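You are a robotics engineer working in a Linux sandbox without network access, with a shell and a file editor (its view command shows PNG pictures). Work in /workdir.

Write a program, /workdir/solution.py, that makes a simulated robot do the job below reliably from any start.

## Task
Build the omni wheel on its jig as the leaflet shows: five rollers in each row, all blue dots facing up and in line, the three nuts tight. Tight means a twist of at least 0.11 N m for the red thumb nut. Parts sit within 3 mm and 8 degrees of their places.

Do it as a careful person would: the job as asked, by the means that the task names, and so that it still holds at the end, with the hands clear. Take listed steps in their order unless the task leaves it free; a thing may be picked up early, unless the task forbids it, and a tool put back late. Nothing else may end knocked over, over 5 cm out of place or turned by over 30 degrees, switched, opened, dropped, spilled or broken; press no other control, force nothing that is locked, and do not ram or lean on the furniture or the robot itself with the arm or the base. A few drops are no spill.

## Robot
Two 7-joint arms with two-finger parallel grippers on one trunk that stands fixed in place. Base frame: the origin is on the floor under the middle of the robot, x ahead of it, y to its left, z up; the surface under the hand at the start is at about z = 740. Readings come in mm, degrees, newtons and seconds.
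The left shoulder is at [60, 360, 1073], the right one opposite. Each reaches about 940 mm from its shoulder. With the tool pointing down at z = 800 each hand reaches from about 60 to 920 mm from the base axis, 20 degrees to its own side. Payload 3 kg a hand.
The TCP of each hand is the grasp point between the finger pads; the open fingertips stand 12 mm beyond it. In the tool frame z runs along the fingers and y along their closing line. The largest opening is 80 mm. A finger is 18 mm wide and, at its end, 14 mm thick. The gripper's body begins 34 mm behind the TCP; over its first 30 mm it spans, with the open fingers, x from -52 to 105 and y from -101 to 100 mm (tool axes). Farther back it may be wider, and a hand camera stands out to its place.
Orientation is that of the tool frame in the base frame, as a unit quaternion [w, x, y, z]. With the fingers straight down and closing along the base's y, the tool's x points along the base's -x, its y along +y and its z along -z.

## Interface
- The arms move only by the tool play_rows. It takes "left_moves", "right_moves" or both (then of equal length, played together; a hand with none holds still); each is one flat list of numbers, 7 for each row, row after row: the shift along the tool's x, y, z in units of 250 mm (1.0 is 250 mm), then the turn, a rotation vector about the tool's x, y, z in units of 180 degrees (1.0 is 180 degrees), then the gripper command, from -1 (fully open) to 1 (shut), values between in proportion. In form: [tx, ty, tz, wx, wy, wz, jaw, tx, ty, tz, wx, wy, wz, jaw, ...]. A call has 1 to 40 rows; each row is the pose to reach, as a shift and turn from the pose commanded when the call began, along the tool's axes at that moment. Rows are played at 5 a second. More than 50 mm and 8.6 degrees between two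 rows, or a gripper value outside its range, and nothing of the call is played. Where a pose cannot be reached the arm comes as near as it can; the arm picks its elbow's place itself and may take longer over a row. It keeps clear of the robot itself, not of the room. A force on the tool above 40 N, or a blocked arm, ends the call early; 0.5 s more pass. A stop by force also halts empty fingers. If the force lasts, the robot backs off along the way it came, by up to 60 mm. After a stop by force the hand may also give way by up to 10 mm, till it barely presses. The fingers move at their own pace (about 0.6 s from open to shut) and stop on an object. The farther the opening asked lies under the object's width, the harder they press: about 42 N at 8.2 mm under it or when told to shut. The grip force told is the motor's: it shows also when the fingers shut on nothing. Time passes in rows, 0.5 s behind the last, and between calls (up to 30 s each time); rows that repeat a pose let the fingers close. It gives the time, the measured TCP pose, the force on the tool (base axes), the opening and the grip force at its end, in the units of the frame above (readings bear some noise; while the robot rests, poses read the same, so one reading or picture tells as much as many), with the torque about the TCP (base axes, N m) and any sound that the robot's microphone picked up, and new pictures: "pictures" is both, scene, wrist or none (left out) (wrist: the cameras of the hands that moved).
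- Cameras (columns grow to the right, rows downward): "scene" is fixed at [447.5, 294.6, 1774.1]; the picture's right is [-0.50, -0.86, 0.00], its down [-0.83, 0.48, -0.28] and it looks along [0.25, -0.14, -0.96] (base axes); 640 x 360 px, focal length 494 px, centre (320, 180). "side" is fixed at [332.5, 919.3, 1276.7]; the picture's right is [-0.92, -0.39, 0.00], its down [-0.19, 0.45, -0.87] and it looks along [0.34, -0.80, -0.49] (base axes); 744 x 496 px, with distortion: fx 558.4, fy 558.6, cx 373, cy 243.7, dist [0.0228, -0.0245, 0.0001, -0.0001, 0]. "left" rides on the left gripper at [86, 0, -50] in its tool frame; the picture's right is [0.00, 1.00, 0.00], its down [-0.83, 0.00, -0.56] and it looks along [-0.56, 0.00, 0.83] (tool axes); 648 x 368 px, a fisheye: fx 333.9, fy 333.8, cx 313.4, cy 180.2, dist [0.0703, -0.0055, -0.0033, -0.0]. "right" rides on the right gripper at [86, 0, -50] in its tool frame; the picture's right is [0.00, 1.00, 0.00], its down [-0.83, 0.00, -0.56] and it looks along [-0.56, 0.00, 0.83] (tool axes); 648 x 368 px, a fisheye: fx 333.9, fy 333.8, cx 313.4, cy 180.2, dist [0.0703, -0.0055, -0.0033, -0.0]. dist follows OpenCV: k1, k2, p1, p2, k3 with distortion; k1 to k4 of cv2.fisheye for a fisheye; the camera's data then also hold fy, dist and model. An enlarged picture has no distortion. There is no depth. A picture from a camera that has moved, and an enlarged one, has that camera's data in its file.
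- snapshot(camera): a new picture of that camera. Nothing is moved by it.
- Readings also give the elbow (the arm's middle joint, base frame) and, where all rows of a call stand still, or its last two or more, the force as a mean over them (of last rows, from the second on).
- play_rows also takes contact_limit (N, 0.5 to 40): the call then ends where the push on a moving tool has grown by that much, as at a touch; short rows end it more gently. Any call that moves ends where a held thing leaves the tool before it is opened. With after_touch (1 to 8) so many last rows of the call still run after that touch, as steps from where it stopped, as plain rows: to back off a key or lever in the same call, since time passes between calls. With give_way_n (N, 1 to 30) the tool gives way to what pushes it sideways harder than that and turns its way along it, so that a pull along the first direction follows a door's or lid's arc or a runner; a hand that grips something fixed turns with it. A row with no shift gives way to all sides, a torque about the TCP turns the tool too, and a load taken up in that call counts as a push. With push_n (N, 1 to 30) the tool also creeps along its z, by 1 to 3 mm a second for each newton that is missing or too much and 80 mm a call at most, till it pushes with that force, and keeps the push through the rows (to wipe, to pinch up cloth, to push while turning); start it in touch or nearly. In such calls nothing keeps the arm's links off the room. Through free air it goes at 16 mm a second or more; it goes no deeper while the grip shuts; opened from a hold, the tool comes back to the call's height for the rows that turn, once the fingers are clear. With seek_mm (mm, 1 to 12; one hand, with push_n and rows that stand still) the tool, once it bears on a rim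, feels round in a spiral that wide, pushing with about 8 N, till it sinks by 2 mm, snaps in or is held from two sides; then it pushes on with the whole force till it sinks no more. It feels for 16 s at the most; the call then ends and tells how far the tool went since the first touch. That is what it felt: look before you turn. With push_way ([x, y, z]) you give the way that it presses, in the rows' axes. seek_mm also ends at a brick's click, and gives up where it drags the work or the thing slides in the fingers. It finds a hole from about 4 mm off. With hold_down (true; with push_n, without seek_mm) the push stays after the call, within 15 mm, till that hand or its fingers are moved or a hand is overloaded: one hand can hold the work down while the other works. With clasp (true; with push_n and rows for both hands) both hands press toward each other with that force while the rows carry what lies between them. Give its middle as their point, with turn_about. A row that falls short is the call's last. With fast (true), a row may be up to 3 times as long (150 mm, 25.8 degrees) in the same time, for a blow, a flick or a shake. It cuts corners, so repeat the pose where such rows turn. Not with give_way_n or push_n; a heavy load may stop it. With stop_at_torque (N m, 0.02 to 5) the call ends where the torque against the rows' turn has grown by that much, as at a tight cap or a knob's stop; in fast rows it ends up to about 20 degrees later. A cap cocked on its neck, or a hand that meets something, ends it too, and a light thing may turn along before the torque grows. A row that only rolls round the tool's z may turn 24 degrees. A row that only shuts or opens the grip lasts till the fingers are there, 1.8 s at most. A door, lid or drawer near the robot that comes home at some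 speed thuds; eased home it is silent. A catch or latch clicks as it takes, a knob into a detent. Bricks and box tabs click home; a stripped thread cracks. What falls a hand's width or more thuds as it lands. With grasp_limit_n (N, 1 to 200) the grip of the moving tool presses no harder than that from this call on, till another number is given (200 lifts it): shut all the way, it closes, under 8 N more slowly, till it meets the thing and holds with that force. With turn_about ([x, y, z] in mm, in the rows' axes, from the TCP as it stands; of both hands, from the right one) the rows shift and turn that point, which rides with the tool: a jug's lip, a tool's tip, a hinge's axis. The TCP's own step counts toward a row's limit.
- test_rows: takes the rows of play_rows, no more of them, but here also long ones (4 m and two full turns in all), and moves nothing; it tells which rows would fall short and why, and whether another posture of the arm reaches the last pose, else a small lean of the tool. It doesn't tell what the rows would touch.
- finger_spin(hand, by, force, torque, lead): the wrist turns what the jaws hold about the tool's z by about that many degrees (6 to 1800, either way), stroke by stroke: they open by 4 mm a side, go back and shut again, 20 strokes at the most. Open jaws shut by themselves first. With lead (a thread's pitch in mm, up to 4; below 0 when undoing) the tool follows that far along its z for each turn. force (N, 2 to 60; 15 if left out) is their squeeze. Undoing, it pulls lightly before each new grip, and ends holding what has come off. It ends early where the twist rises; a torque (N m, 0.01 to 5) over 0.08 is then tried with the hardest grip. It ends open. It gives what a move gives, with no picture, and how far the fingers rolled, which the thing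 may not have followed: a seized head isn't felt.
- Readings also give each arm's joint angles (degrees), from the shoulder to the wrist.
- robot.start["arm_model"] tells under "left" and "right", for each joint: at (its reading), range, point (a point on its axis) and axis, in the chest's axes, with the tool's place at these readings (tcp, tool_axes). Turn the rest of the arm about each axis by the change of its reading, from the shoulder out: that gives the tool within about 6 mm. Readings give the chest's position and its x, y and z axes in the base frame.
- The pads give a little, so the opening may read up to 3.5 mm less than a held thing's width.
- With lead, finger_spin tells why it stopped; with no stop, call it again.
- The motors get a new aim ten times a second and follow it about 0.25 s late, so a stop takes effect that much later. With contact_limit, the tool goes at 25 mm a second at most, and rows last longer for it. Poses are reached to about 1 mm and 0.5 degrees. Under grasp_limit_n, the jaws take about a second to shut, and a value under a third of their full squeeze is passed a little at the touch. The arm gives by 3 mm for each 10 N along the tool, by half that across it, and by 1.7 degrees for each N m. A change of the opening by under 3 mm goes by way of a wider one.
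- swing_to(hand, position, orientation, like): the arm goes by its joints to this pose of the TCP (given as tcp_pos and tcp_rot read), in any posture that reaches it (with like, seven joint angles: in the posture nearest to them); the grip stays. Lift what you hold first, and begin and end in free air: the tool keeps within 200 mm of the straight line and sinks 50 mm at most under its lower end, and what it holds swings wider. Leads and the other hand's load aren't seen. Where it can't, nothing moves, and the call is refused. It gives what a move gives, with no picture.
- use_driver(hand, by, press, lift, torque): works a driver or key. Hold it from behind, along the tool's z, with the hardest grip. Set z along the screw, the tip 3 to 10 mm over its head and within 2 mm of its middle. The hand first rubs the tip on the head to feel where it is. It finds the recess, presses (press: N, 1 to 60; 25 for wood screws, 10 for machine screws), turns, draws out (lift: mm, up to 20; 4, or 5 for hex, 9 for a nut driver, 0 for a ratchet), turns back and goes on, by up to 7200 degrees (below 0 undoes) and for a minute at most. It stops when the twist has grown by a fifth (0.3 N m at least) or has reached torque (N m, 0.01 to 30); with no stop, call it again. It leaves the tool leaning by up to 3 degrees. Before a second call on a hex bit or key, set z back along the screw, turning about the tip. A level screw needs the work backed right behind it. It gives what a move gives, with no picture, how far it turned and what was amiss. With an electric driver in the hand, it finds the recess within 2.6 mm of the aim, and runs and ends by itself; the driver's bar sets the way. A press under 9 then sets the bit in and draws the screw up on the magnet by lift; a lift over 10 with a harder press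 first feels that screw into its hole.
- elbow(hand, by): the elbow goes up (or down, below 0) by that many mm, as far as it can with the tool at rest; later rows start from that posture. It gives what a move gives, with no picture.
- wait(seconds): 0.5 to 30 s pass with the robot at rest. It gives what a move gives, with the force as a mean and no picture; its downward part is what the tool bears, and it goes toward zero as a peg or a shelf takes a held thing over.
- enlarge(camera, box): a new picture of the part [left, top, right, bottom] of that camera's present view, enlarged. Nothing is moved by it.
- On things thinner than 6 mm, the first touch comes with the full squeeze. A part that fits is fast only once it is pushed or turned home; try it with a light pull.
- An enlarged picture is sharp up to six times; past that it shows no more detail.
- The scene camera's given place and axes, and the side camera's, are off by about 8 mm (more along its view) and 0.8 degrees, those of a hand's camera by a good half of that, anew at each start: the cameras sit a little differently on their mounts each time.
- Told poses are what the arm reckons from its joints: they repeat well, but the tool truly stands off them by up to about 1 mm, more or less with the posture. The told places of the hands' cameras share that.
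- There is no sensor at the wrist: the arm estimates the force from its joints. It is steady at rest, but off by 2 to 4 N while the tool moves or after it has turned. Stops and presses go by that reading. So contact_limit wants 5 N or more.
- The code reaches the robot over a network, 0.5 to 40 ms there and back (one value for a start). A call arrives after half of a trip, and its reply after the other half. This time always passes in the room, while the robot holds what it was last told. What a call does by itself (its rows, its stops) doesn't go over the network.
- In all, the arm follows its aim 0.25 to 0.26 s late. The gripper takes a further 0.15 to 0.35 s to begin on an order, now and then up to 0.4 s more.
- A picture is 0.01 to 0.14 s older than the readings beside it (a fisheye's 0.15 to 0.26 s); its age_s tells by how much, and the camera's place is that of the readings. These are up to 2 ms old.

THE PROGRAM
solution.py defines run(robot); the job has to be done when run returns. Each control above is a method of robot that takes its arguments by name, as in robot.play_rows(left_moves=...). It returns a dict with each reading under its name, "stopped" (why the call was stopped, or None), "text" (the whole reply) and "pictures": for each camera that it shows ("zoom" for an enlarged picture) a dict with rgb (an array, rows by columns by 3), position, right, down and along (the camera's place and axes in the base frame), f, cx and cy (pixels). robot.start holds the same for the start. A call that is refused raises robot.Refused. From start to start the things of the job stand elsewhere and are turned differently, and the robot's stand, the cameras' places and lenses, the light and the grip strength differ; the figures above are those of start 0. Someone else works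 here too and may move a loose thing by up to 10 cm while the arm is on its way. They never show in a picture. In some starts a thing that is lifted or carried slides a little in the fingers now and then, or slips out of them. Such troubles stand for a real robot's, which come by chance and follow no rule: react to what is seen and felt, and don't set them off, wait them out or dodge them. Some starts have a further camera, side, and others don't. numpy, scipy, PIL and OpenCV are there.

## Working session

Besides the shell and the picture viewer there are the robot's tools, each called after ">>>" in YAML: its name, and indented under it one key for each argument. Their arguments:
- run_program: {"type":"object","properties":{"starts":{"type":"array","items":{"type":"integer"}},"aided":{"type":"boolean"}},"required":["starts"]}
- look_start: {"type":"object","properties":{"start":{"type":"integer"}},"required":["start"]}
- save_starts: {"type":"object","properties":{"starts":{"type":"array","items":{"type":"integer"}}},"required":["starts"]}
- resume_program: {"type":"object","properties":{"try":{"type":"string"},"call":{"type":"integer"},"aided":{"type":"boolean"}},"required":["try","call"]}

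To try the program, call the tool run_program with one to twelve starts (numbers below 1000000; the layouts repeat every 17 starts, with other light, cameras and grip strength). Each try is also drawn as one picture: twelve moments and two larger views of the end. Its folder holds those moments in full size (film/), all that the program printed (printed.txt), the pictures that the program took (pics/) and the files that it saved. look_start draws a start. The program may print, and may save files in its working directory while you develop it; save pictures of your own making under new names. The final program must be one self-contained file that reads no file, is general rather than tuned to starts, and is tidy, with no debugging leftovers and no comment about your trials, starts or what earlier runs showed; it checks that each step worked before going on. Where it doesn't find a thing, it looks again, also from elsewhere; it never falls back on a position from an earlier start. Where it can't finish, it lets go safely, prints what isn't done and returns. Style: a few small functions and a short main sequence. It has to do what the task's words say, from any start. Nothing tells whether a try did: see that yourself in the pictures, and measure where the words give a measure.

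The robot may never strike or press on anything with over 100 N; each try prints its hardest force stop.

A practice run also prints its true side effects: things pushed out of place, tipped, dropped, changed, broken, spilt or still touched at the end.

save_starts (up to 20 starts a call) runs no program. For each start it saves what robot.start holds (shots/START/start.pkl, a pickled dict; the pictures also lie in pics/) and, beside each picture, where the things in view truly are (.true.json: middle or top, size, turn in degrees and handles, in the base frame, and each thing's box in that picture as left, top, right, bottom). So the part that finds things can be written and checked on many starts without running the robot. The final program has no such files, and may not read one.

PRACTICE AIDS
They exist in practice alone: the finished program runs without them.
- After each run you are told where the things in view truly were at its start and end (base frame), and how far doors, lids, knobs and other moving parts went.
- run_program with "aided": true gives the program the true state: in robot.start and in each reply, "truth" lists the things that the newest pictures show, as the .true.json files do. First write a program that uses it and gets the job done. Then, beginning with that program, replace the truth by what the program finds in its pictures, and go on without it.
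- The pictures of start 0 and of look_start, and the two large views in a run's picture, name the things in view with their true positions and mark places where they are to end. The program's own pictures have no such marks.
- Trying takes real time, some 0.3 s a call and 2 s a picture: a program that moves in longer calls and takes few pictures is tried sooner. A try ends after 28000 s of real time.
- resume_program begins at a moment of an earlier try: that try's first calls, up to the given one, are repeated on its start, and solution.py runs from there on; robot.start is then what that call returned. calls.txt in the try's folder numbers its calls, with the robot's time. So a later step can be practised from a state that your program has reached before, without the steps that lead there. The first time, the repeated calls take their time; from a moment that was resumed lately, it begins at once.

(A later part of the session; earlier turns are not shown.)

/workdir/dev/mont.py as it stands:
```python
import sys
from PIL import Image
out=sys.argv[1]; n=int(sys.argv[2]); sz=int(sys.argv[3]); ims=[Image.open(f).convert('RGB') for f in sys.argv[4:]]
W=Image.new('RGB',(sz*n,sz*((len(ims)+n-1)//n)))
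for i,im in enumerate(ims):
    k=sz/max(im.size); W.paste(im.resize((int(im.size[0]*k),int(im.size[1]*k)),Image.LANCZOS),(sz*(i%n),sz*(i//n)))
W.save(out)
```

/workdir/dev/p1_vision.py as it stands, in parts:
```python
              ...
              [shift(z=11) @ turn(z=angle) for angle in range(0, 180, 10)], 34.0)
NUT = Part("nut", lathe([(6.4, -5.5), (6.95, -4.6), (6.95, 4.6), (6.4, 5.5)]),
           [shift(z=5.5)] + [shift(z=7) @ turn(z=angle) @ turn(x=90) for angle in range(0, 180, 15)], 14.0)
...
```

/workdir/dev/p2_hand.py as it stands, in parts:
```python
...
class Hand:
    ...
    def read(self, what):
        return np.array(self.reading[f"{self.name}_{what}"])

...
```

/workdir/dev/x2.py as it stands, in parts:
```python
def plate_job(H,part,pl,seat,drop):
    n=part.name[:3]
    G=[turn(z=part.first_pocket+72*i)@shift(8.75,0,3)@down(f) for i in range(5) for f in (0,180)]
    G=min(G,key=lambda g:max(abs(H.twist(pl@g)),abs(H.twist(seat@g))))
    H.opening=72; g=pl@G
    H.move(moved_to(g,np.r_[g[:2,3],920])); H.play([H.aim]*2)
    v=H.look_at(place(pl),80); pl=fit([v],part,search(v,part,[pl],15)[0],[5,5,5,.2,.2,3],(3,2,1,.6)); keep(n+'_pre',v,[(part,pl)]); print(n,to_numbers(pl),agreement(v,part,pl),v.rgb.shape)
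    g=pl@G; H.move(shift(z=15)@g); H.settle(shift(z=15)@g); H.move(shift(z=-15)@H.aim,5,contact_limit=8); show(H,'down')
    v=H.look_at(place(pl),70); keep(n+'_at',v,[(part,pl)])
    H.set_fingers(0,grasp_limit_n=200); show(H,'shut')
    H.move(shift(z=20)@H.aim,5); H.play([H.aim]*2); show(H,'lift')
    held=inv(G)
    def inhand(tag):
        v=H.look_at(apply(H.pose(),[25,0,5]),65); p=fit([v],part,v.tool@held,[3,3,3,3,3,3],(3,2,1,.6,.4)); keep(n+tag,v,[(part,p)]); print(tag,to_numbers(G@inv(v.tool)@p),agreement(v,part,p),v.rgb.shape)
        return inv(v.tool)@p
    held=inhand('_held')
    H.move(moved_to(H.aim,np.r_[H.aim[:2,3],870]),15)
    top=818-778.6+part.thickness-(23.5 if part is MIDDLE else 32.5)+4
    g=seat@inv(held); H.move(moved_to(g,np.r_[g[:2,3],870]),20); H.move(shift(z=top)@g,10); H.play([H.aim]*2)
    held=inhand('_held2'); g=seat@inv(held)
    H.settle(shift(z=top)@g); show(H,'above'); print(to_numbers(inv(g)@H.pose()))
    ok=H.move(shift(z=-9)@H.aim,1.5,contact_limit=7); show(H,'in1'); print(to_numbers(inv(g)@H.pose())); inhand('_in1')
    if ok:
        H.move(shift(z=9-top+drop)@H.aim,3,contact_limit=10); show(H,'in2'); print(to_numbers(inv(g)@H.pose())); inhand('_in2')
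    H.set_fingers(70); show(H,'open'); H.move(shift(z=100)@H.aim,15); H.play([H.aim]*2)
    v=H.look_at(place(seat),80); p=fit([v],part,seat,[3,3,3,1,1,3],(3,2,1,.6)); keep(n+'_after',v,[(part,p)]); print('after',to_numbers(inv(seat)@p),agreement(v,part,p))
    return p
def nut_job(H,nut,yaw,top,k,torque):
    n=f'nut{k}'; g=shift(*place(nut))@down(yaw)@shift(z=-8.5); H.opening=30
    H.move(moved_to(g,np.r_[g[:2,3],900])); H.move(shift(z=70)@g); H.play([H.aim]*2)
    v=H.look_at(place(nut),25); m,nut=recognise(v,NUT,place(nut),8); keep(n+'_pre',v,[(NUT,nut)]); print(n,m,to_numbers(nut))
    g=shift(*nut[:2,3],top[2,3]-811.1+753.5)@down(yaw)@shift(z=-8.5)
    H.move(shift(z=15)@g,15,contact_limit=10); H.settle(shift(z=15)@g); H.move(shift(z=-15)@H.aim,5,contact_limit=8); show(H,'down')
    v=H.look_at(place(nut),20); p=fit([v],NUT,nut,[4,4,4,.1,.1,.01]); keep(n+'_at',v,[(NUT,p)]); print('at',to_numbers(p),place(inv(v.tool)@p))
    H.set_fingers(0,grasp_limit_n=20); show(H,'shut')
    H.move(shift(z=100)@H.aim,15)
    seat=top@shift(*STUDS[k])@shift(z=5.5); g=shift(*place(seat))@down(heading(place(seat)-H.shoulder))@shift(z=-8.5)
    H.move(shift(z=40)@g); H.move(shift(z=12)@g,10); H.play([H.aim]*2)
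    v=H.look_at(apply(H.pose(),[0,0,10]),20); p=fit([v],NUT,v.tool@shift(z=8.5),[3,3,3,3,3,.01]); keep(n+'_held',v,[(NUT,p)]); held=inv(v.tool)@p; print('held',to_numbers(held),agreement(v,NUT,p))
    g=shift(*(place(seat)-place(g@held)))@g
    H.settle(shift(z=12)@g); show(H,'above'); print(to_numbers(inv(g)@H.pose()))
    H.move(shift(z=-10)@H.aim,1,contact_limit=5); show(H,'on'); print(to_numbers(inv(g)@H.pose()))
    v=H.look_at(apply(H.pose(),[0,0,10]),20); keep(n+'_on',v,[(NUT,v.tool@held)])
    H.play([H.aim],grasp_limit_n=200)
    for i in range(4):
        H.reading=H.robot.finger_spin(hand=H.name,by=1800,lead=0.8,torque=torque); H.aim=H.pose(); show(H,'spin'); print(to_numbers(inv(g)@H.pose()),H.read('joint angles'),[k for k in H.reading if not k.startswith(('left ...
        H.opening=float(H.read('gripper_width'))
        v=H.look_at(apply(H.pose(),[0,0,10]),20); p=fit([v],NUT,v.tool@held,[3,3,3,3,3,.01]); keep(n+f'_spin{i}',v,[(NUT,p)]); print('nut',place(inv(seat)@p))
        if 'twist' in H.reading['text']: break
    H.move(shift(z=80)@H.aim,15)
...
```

View /tmp/a.png

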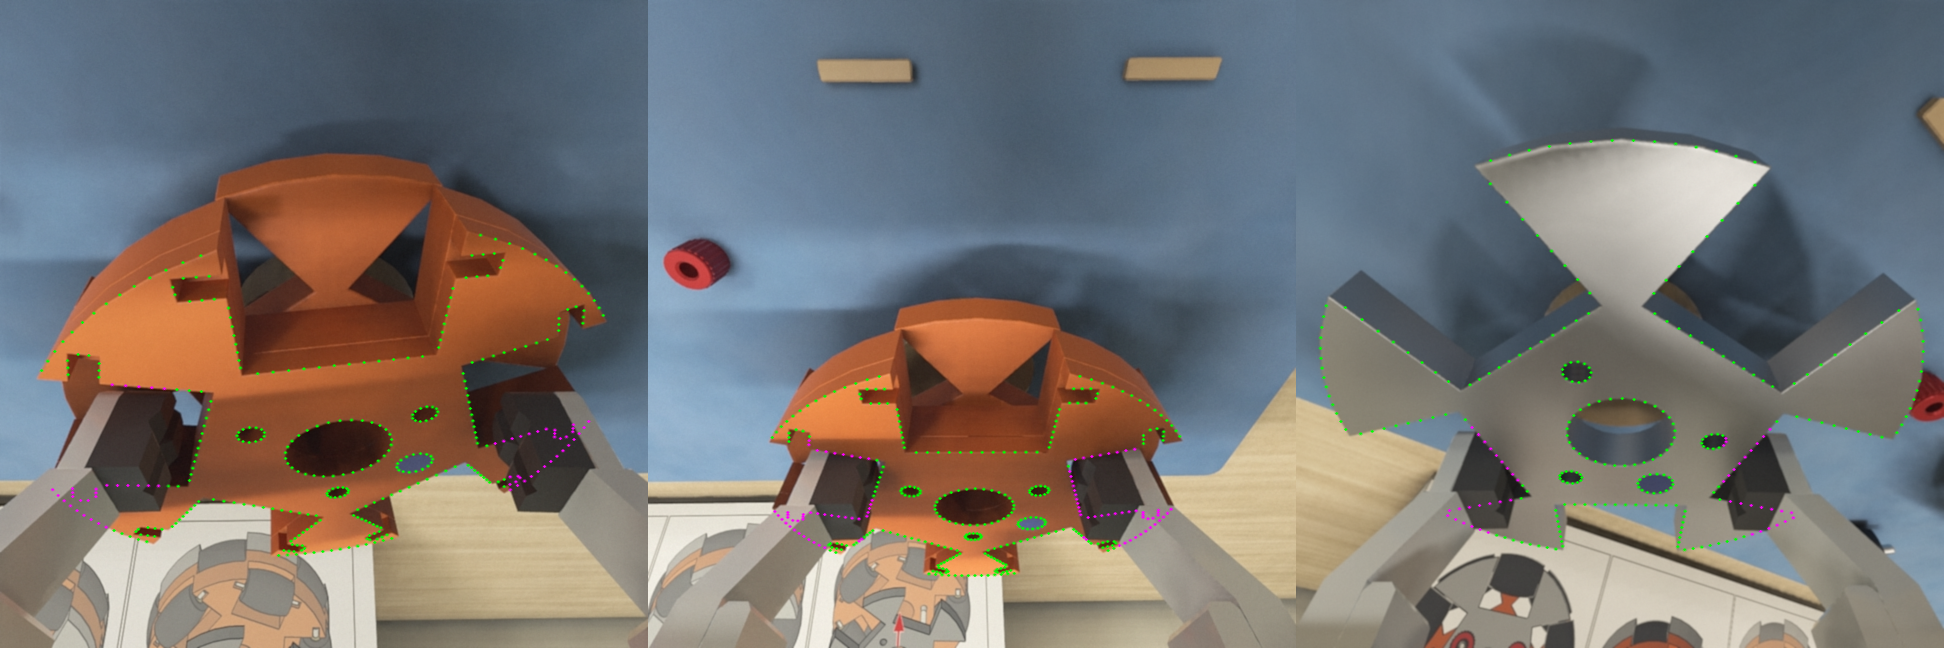

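```bash
cd /workdir && sed -i 's/lathe(\[(6.4, -5.5), (6.95, -4.6), (6.95, 4.6), (6.4, 5.5)\])/lathe([(6.55, -5.6), (7.3, -4.85), (7.3, 4.85), (6.55, 5.6)])/' dev/p1_vision.py && sed -i 's/shift(8.75,0,3)/shift(17.3,0,3)/; s/H.opening=72/H.opening=66/; s/H.set_fingers(70)/H.set_fingers(66)/' dev/x2.py && python3 - <<'E'
s=open('/workdir/dev/x2.py').read()
s=s.replace("if 'twist' in H.reading['text']: break","if H.reading['stopped']: break")
open('/workdir/dev/x2.py','w').write(s)
E
cat dev/p1_vision.py dev/p2_hand.py dev/x_common.py dev/x2.py > solution.py
```

```text
(no output)
```

>>> run_program:
  starts: [0]
  aided: true

```text
start 0: the program ran to its end; ended at 399 s after 128 calls; force stops 0; side effects: none; picture: runs/009_start0/film.png
truly, at the start (base frame, mm): orange middle plate middle [747.0, 320.0, 774.0], turned -90.0 degrees; silver side plate middle [748.0, -60.0, 767.0], turned -90.0 degrees; black roller middle [462.0, -35.0, 751.0], turned 173.0 degrees; black roller middle [699.0, 462.0, 759.0], turned 32.0 degrees; black roller middle [628.0, 529.0, 751.0], turned -22.0 degrees; black roller middle [559.0, 150.0, 759.0], turned -120.0 degrees; black roller middle [613.0, 458.0, 759.0], turned -23.0 degrees; black roller middle [471.0, -138.0, 751.0], turned -138.0 degrees; black roller middle [460.0, 66.0, 751.0], turned 129.0 degrees; black roller middle [633.0, -172.0, 759.0], turned -156.0 degrees; black roller middle [785.0, 110.0, 759.0], turned 143.0 degrees; black roller middle [591.0, 21.0, 759.0], turned 6.0 degrees; red thumb nut middle [493.0, 344.0, 747.0], turned -92.0 degrees; red thumb nut middle [700.0, 38.0, 753.0], turned 10.0 degrees; red thumb nut middle [703.0, 230.0, 753.0], turned 94.0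 degrees; silver wheel hub middle [674.0, 130.0, 791.0], turned -90.0 degrees
truly, at the end (base frame, mm): orange middle plate middle [675.0, 131.0, 790.0], turned -91.0 degrees; silver side plate middle [676.0, 131.0, 807.0], turned -91.0 degrees; black roller middle [462.0, -35.0, 751.0], turned 173.0 degrees; black roller middle [697.0, 464.0, 759.0], turned 32.0 degrees; black roller middle [628.0, 529.0, 751.0], turned -22.0 degrees; black roller middle [556.0, 151.0, 759.0], turned -120.0 degrees; black roller middle [612.0, 455.0, 759.0], turned -23.0 degrees; black roller middle [471.0, -138.0, 751.0], turned -138.0 degrees; black roller middle [460.0, 66.0, 751.0], turned 129.0 degrees; black roller middle [632.0, -169.0, 759.0], turned -156.0 degrees; black roller middle [783.0, 108.0, 759.0], turned 143.0 degrees; black roller middle [591.0, 20.0, 759.0], turned 5.0 degrees; red thumb nut middle [493.0, 344.0, 747.0], turned -92.0 degrees; red thumb nut middle [700.0, 38.0, 753.0], turned 10.0 degrees; red thumb nut middle [664.0, 148.0, 817.0], turned 175.0 degrees; silver wheel hub middle [673.0, 130.0, 791.0], turned -91.0 degrees
-0.46   0.  ]
down left t 133.5 aim [705.8 230.3 764.4] err [-0. -0.  0.  0. -0.  0.] F [-0.5  0.8  6. ] T [-0.41  0.16  0.08] w 30.0 0.1  []
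at [705.04 230.61 753.11  -0.09  -0.45   0.  ] [-2.33 -2.16 11.07]
shut left t 136.4 aim [705.8 230.3 764.4] err [ 0.05  0.19 -0.4   0.02  0.16  0.16] F [-0.4  0.9  5.8] T [-0.25  0.15 -0.09] w 12.7 20.6  []
held [-2.74  0.17 11.59 -0.41  1.42 -0.  ] 1.0
above left t 146.5 aim [663.8  148.45 839.42] err [-0.07  0.4  -0.18 -0.03 -0.24  0.25] F [-2.9  1.5  0.5] T [-0.58 -0.49  0.24] w 12.7 20.3  []
[  0.02   0.19 -12.2   -0.23   0.04   0.08]
on left t 148.9 aim [662.9 148.2 832.9] err [ 0.  0.  0.  0.  0. -0.] F [-0.9 -0.4  0.2] T [ 0.16 -0.02 -0.04] w 12.7 20.8 stopped in row 9 (left hand): the force on the tool changed by as much as was asked; the commanded pose now lies on the row's line, as far along as the tool got []
[ 0.86 -0.74 -5.5  -0.25 -0.07  0.08]
spin left t 213.4 aim [664.1 148.2 831.7] err [-0.  0.  0.  0.  0. -0.] F [ 3.  -1.2 -0.7] T [ 0.67  0.49 -0.33] w 21.9 0.0  ['fingers rolled: 1120.0', 'strokes: 7']
[  -0.27   -0.34   -4.3    -0.1    -0.59 -139.51] [ -17.4   43.7   40.3  104.6  -38.9   46.3 -196.6] ['stopped', 'text', 't', 'chest position', 'chest axes', 'fingers rolled', 'strokes', 'truth', 'pictures']
nut [ 0.09 -0.53  3.02]
spin left t 274.8 aim [663.  147.8 832.7] err [ 0.  0.  0. -0.  0. -0.] F [ 2.1 -2.  -0.5] T [ 0.57  0.39 -0.21] w 21.9 0.1  ['fingers rolled: 900.0', 'strokes: 6']
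[   0.63   -1.08   -5.3     0.19   -1.53 -138.33] [ -19.2   44.6   42.6  104.8  -42.2   47.  -195.6] ['stopped', 'text', 't', 'chest position', 'chest axes', 'fingers rolled', 'strokes', 'truth', 'pictures']
nut [-2.58  3.22  2.19]
spin left t 335.9 aim [663.2 147.5 832.5] err [ 0.  0. -0. -0.  0. -0.] F [ 2.7 -1.1 -0.6] T [ 0.64  0.47 -0.3 ] w 21.9 0.1  ['fingers rolled: 900.0', 'strokes: 6']
[   0.35   -1.3    -5.1     0.41   -2.01 -136.67] [ -19.6   44.9   43.1  104.9  -43.3   47.  -196.4] ['stopped', 'text', 't', 'chest position', 'chest axes', 'fingers rolled', 'strokes', 'truth', 'pictures']
nut [ 0.05 -1.17  5.29]
spin left t 396.9 aim [663.9 148.8 832.1] err [ 0.  0. -0.  0. -0.  0.] F [ 3.7 -1.3 -0.1] T [ 0.51  0.53 -0.33] w 21.3 0.2  ['fingers rolled: 720.0', 'strokes: 7']
[   0.11    0.16   -4.7     0.11   -1.95 -135.49] [ -20.2   45.3   43.7  104.6  -43.7   47.6 -197.6] ['stopped', 'text', 't', 'chest position', 'chest axes', 'fingers rolled', 'strokes', 'truth', 'pictures']
nut [-0.32  1.09  4.09]
```

```bash
cd /workdir && grep -v '^cal' runs/009_start0/printed.txt | cut -c1-200 | sed -n '22,60p'; cd runs/009_start0; python3 ../../dev/mont.py m.png 4 400 mid_at.png mid_in2.png mid_after.png sid_in1.png sid_after.png nut1_at.png nut1_held.png nut1_on.png nut1_spin0.png nut1_spin1.png nut1_spin2.png nut1_spin3.png
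```

```text
[676.04 133.04 786.32   0.4   -0.33  -0.24] 0.9030303030303031
mount [-2.429, -1.951, 7.9, 0.616, 0.142, -0.19] hub [677.112, 129.704, 777.802, 0.043, -0.032, -0.031] 0.29294094924833114
mid [749.21 319.52 784.62   0.07   0.07  -0.04] 0.9813829787234043 (648, 648, 3)
down left t 52.1 aim [731.34 319.81 788.11] err [-0.16 -0.41  0.1  -0.04 -0.1  -0.17] F [ 0.1 -0.3  1.2] T [0.16 0.08 0.03] w 65.9 0.1  []
shut left t 53.9 aim [731.34 319.81 788.11] err [-0.06 -0.41 -0.1  -0.04 -0.1  -0.17] F [ 0.1 -0.3  1.2] T [0.15 0.01 0.07] w 55.9 41.6  []
lift left t 56.3 aim [731.34 319.81 808.11] err [ 0.14 -0.11 -0.09 -0.04  0.01 -0.17] F [-0.6 -0.5 -1.3] T [ 0.13  0.08 -0.22] w 55.9 42.2  []
_held [ 3.55  0.27 -0.64 -0.35  0.07 -0.11] 0.8939929328621908 (648, 648, 3)
_held2 [ 3.65  0.27 -0.66 -0.24  0.04 -0.01] 0.8975265017667845 (648, 648, 3)
above left t 67.9 aim [656.61 129.74 848.29] err [-0.29 -0.34 -0.71  0.08  0.02  0.01] F [-0.8  0.6 -0.8] T [-0.02  0.07 -0.08] w 55.9 42.5  []
[ -0.81   0.21 -44.06   0.17  -0.27  -0.02]
in1 left t 69.8 aim [656.61 129.74 839.29] err [ 0.31 -0.24 -0.51  0.08  0.02  0.01] F [ 0.4 -0.2 -0.8] T [0.07 0.05 0.02] w 55.9 41.7  []
[ -0.2    0.27 -34.86   0.17  -0.27  -0.02]
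_in1 [ 3.66  0.26 -0.68 -0.22  0.02  0.01] 0.8833922261484098 (648, 648, 3)
in2 left t 73.1 aim [656.61 129.74 805.89] err [ 0.11 -0.14 -0.11  0.08  0.02  0.01] F [-0.7 -0.9 -0.5] T [-0.03  0.07  0.04] w 55.9 42.2  []
[-0.36  0.2  -1.06  0.17 -0.27 -0.02]
_in2 [ 3.76  0.28 -0.72 -0.23  0.03  0.03] 0.8169014084507042 (648, 648, 3)
open left t 74.7 aim [656.61 129.74 805.89] err [ 0.21 -0.14 -0.21  0.08  0.02  0.01] F [-0.9 -0.7  0.5] T [-0.02  0.03  0.07] w 65.9 0.0  []
after [ 0.03  0.2   0.01  0.01  0.03 -0.01] 0.9148936170212766
sid [747.83 -59.41 770.17   0.1   -0.11   0.06] 1.0 (648, 648, 3)
down right t 89.5 aim [761.81 -49.24 773.21] err [-0.32 -0.06 -0.69 -0.2   0.08  0.31] F [0.5 1.4 0.4] T [-0.12  0.02  0.14] w 65.9 0.0  []
shut right t 91.4 aim [761.81 -49.24 773.21] err [-0.23 -0.   -0.69 -0.09  0.11 -0.05] F [0.7 0.7 3.5] T [-0.2   0.06  0.13] w 55.9 41.8  []
lift right t 93.8 aim [761.81 -49.24 793.21] err [-0.72 -0.35 -0.09 -0.2   0.08 -0.05] F [ 0.6  1.2 -1.4] T [-0.22 -0.06  0.  ] w 55.9 42.0  []
_held [-1.03 -0.45 -0.3   0.18 -0.21  0.  ] 0.9482071713147411 (648, 648, 3)
_held2 [-1.03 -0.44 -0.29  0.13 -0.24  0.01] 0.9083665338645418 (648, 648, 3)
above right t 105.8 aim [690.73 140.84 833.34] err [-0.31 -0.03 -0.56 -0.2   0.04  0.24] F [ 0.4  0.7 -1.9] T [-0.11 -0.15  0.13] w 55.9 41.4  []
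[ -0.04  -0.24 -20.18  -0.04   0.04   0.05]
in1 right t 107.7 aim [690.73 140.84 824.34] err [-0.41 -0.23 -0.36 -0.16 -0.07  0.24] F [ 1.2  0.  -0.5] T [ 0.07  0.18 -0.04] w 55.9 41.4  []
[ -0.17  -0.45 -10.98  -0.01  -0.07   0.05]
_in1 [-1.03 -0.45 -0.31  0.14 -0.23  0.02] 0.952191235059761 (648, 648, 3)
in2 right t 108.9 aim [690.73 140.84 818.94] err [-0.13 -0.27 -0.26 -0.16 -0.07  0.24] F [-1.4  0.4 -2.2] T [-0.05 -0.15  0.02] w 55.9 41.5  []
[ 0.09 -0.49 -5.48 -0.01 -0.07  0.05]
_in2 [-1.02 -0.46 -0.31  0.15 -0.22  0.02] 0.8645418326693227 (648, 648, 3)
open right t 110.7 aim [690.73 140.84 818.94] err [-0.13 -0.27 -0.36 -0.16 -0.07  0.24] F [-0.8  1.   0.2] T [-0.11 -0.08  0.02] w 65.9 0.1  []
after [ 0.47  0.35  0.18  0.07 -0.04  0.03] 0.9222972972972973
nut1 1.0 [704.74 229.95 752.91  -0.11  -0.46   0.  ]
down left t 133.5 aim [705.8 230.3 764.4] err [-0. -0.  0.  0. -0.  0.] F [-0.5  0.8  6. ] T [-0.41  0.16  0.08] w 30.0 0.1  []
at [705.04 230.61 753.11  -0.09  -0.45   0.  ] [-2.33 -2.16 11.07]
shut left t 136.4 aim [705.8 230.3 764.4] err [ 0.05  0.19 -0.4   0.02  0.16  0.16] F [-0.4  0.9  5.8] T [-0.25  0.15 -0.09] w 12.7 20.6  []
held [-2.74  0.17 11.59 -0.41  1.42 -0.  ] 1.0
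```

View /workdir/runs/009_start0/m.png

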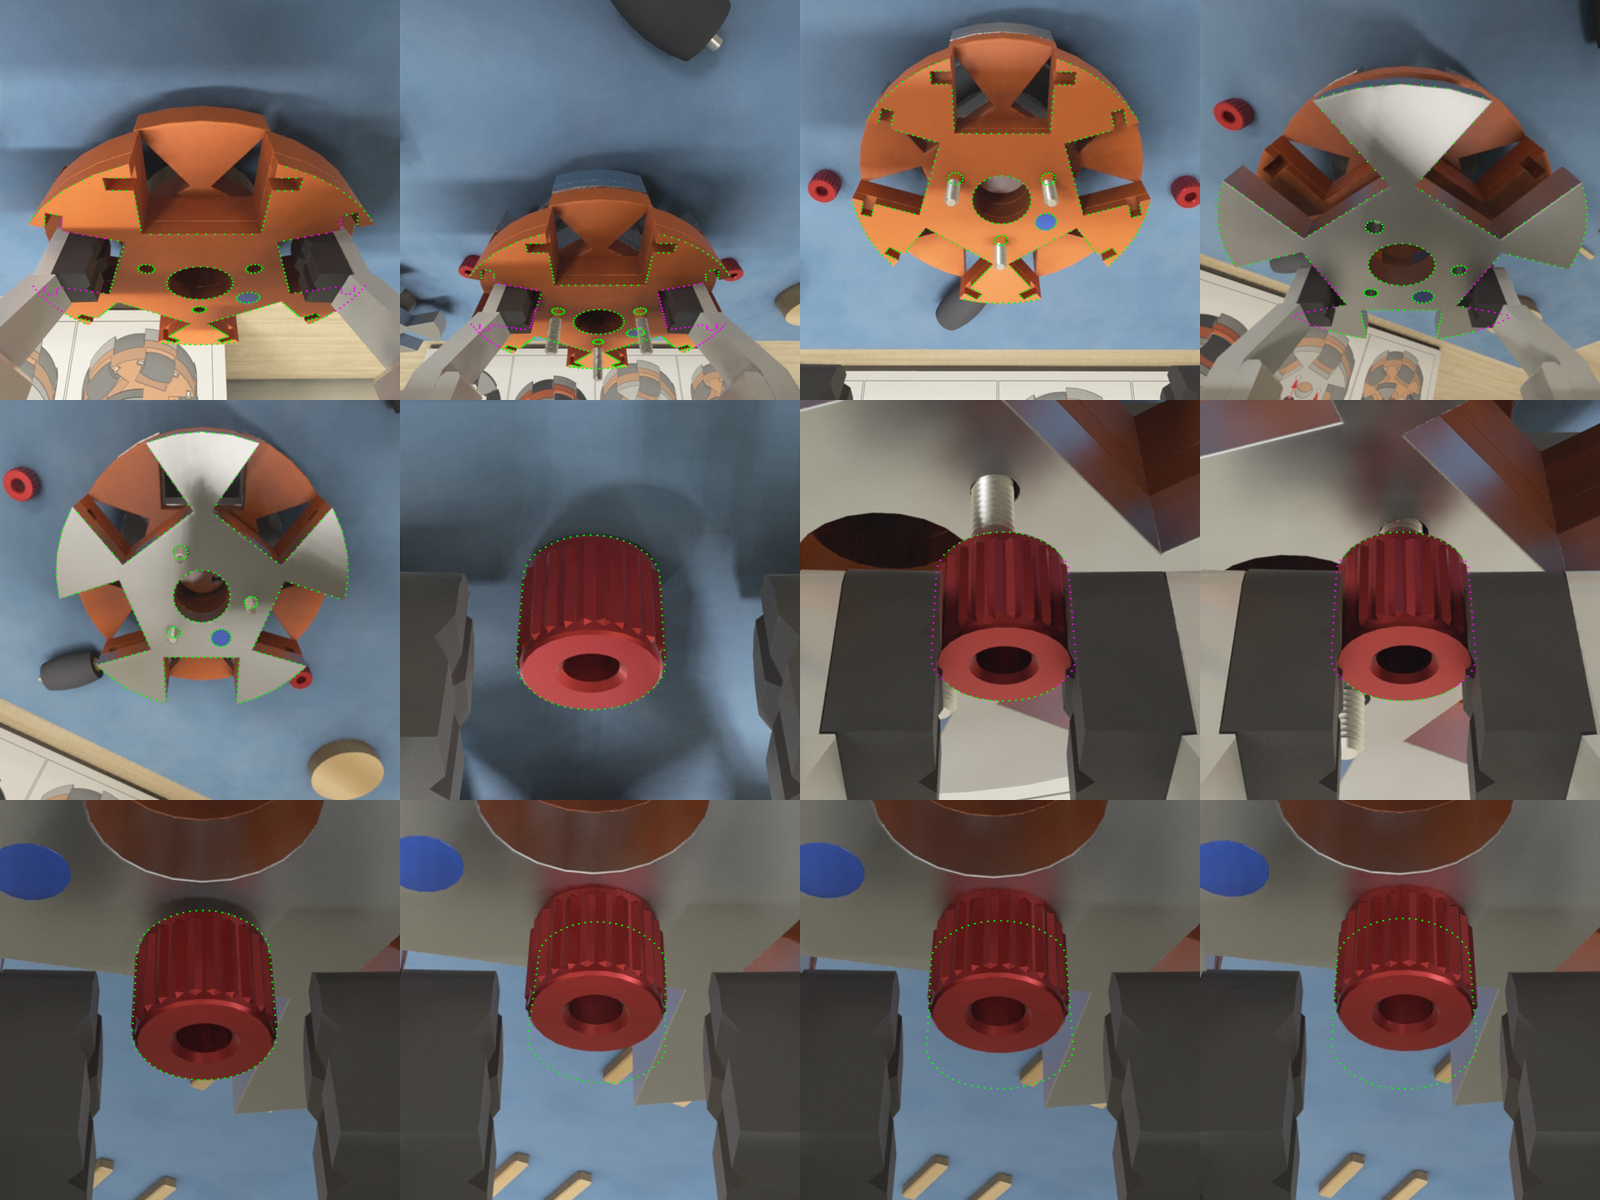

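```bash
cd /workdir && grep mount runs/009_start0/printed.txt; ls -la --time-style=full-iso runs/009_start0 | head -5; ls -la --time-style=full-iso solution.py runs/009_start0/printed.txt; tail -22 runs/009_start0/calls.txt | cut -c1-200; ls runs/009_start0/film | head -20
```

```text
mount [-0.193, -2.915, 1.199, 0.25, -0.139, -0.307] hub [675.794, 130.544, 777.984, 0.05, -0.087, 0.063] 0.3516191654736164
mount [-2.429, -1.951, 7.9, 0.616, 0.142, -0.19] hub [677.112, 129.704, 777.802, 0.043, -0.032, -0.031] 0.29294094924833114
total 57668
drwxr-xr-x  4 agent agent    4096 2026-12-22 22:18:53.244838977 +0000 .
drwxr-xr-x 22 agent agent    4096 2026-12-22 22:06:40.788808083 +0000 ..
-rw-r--r--  1 agent agent 1260774 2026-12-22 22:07:06.582787388 +0000 cal_left1.pkl
-rw-r--r--  1 agent agent  461384 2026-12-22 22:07:06.596809172 +0000 cal_left1.png
-rw-r--r-- 1 agent agent  8407 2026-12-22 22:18:12.244837247 +0000 runs/009_start0/printed.txt
-rw-r--r-- 1 agent agent 30427 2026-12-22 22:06:07.528806680 +0000 solution.py
107 133.5 s enlarge
108 136.4 s play_rows
109 138.6 s play_rows
110 141.5 s play_rows
111 142.8 s play_rows
112 143.7 s play_rows
113 143.7 s enlarge
114 144.7 s play_rows
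115 145.6 s play_rows
116 146.5 s play_rows
117 148.9 s play_rows
118 148.9 s enlarge
119 150.1 s play_rows
120 213.4 s finger_spin
121 213.4 s enlarge
122 274.8 s finger_spin
123 274.8 s enlarge
124 335.9 s finger_spin
125 335.9 s enlarge
126 396.9 s finger_spin
127 396.9 s enlarge
128 398.9 s play_rows
00_0s.png
01_14s.png
02_37s.png
03_49s.png
04_61s.png
05_81s.png
06_91s.png
07_111s.png
08_127s.png
09_144s.png
10_336s.png
11_399s.png
```

View /workdir/runs/009_start0/film.png

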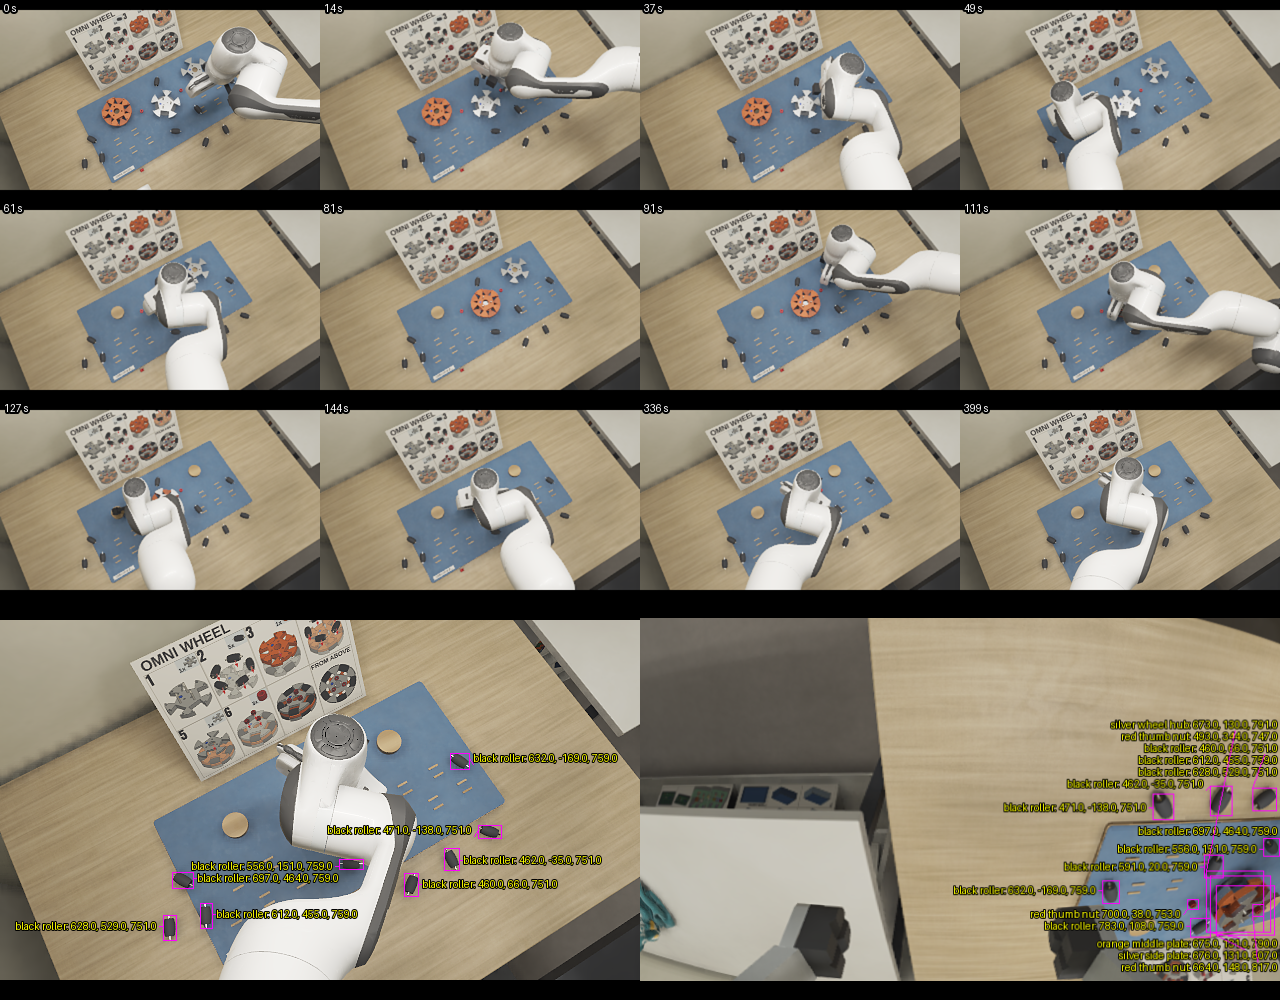

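```bash
cd /workdir/runs/009_start0 && ls -l --time-style=+%T -tr *.pkl | awk '{printf "%s %s; ", $6,$7}'; echo; grep enlarge calls.txt | awk '{printf "%s ", $2}'; echo; cd ../008_start0;  ls -l --time-style=+%T -tr *.pkl | awk '{printf "%s %s; ", $6,$7}'; echo; cd ..; for s in 0 3 5 6 7 9 11 13 14 1; do ls -l --time-style=+%T -tr 006_start$s/*.pkl | awk 'NR==1||NR==8{printf "%s ", $6}'; echo; done; ps aux --sort=-%cpu | head -5
```

```text
22:06:46 cal_right1.pkl; 22:06:49 cal_right2.pkl; 22:06:53 cal_right3.pkl; 22:06:57 cal_right4.pkl; 22:07:00 cal_right5.pkl; 22:07:06 cal_left1.pkl; 22:07:09 cal_left2.pkl; 22:07:12 cal_left3.pkl; 22:07:16 cal_left4.pkl; 22:07:18 cal_left5.pkl; 22:07:22 mid_pre.pkl; 22:07:27 mid_at.pkl; 22:07:32 mid_held.pkl; 22:07:41 mid_held2.pkl; 22:07:49 mid_in1.pkl; 22:07:55 mid_in2.pkl; 22:07:59 mid_after.pkl; 22:08:06 sid_pre.pkl; 22:08:09 sid_at.pkl; 22:08:17 sid_held.pkl; 22:08:26 sid_held2.pkl; 22:08:33 sid_in1.pkl; 22:08:35 sid_in2.pkl; 22:08:40 sid_after.pkl; 22:08:47 nut1_pre.pkl; 22:08:54 nut1_at.pkl; 22:09:17 nut1_held.pkl; 22:09:27 nut1_on.pkl; 22:10:57 nut1_spin0.pkl; 22:13:03 nut1_spin1.pkl; 22:15:38 nut1_spin2.pkl; 22:18:12 nut1_spin3.pkl; 
4.6 7.3 11.3 15.2 17.9 27.2 30.1 34.0 37.9 40.6 44.5 52.1 56.3 63.3 69.9 73.1 77.7 86.3 89.5 93.8 101.2 107.7 108.9 113.8 124.3 133.5 143.7 148.9 213.4 274.8 335.9 396.9 
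21:54:57 cal_right1.pkl; 21:55:01 cal_right2.pkl; 21:55:05 cal_right3.pkl; 21:55:09 cal_right4.pkl; 21:55:13 cal_right5.pkl; 21:55:21 cal_left1.pkl; 21:55:24 cal_left2.pkl; 21:55:28 cal_left3.pkl; 21:55:34 cal_left4.pkl; 21:55:38 cal_left5.pkl; 21:55:43 mid_pre.pkl; 21:55:48 mid_at.pkl; 21:55:58 mid_held.pkl; 21:56:13 mid_held2.pkl; 21:56:25 mid_in1.pkl; 21:56:30 mid_after.pkl; 21:56:37 sid_pre.pkl; 21:56:42 sid_at.pkl; 21:56:49 sid_held.pkl; 21:57:03 sid_held2.pkl; 21:57:19 sid_in1.pkl; 21:57:32 sid_after.pkl; 21:57:42 nut1_pre.pkl; 21:57:52 nut1_at.pkl; 21:58:11 nut1_held.pkl; 21:58:27 nut1_on.pkl; 21:58:59 nut1_spin0.pkl; 22:01:06 nut1_spin1.pkl; 22:02:23 nut1_spin2.pkl; 22:03:51 nut1_spin3.pkl; 
21:35:33 21:35:57 
21:36:07 21:36:30 
21:36:05 21:36:29 
21:35:32 21:35:57 
21:36:05 21:36:28 
21:36:28 21:36:49 
21:36:00 21:36:23 
21:35:32 21:35:57 
21:35:33 21:35:58 
21:36:32 21:36:53 
USER       PID %CPU %MEM    VSZ   RSS TTY      STAT START   TIME COMMAND
root         1  0.2  0.3  65416 13492 ?        S<Ll 21:08   0:12 /process_api --firecracker-init --addr 0.0.0.0:2024 --max-ws-buffer-size 32768 --block-local-connections --log-vsock-port 5002 --control-vsock-port 5001 --listen-vsock-port 2024 --tcp-readiness-only --auth-required
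root      1376  0.1  0.0      0     0 ?        I    21:35   0:04 [kdamond.0]
root        11  0.0  0.0      0     0 ?        I    21:08   0:00 [kworker/0:1-events]
```

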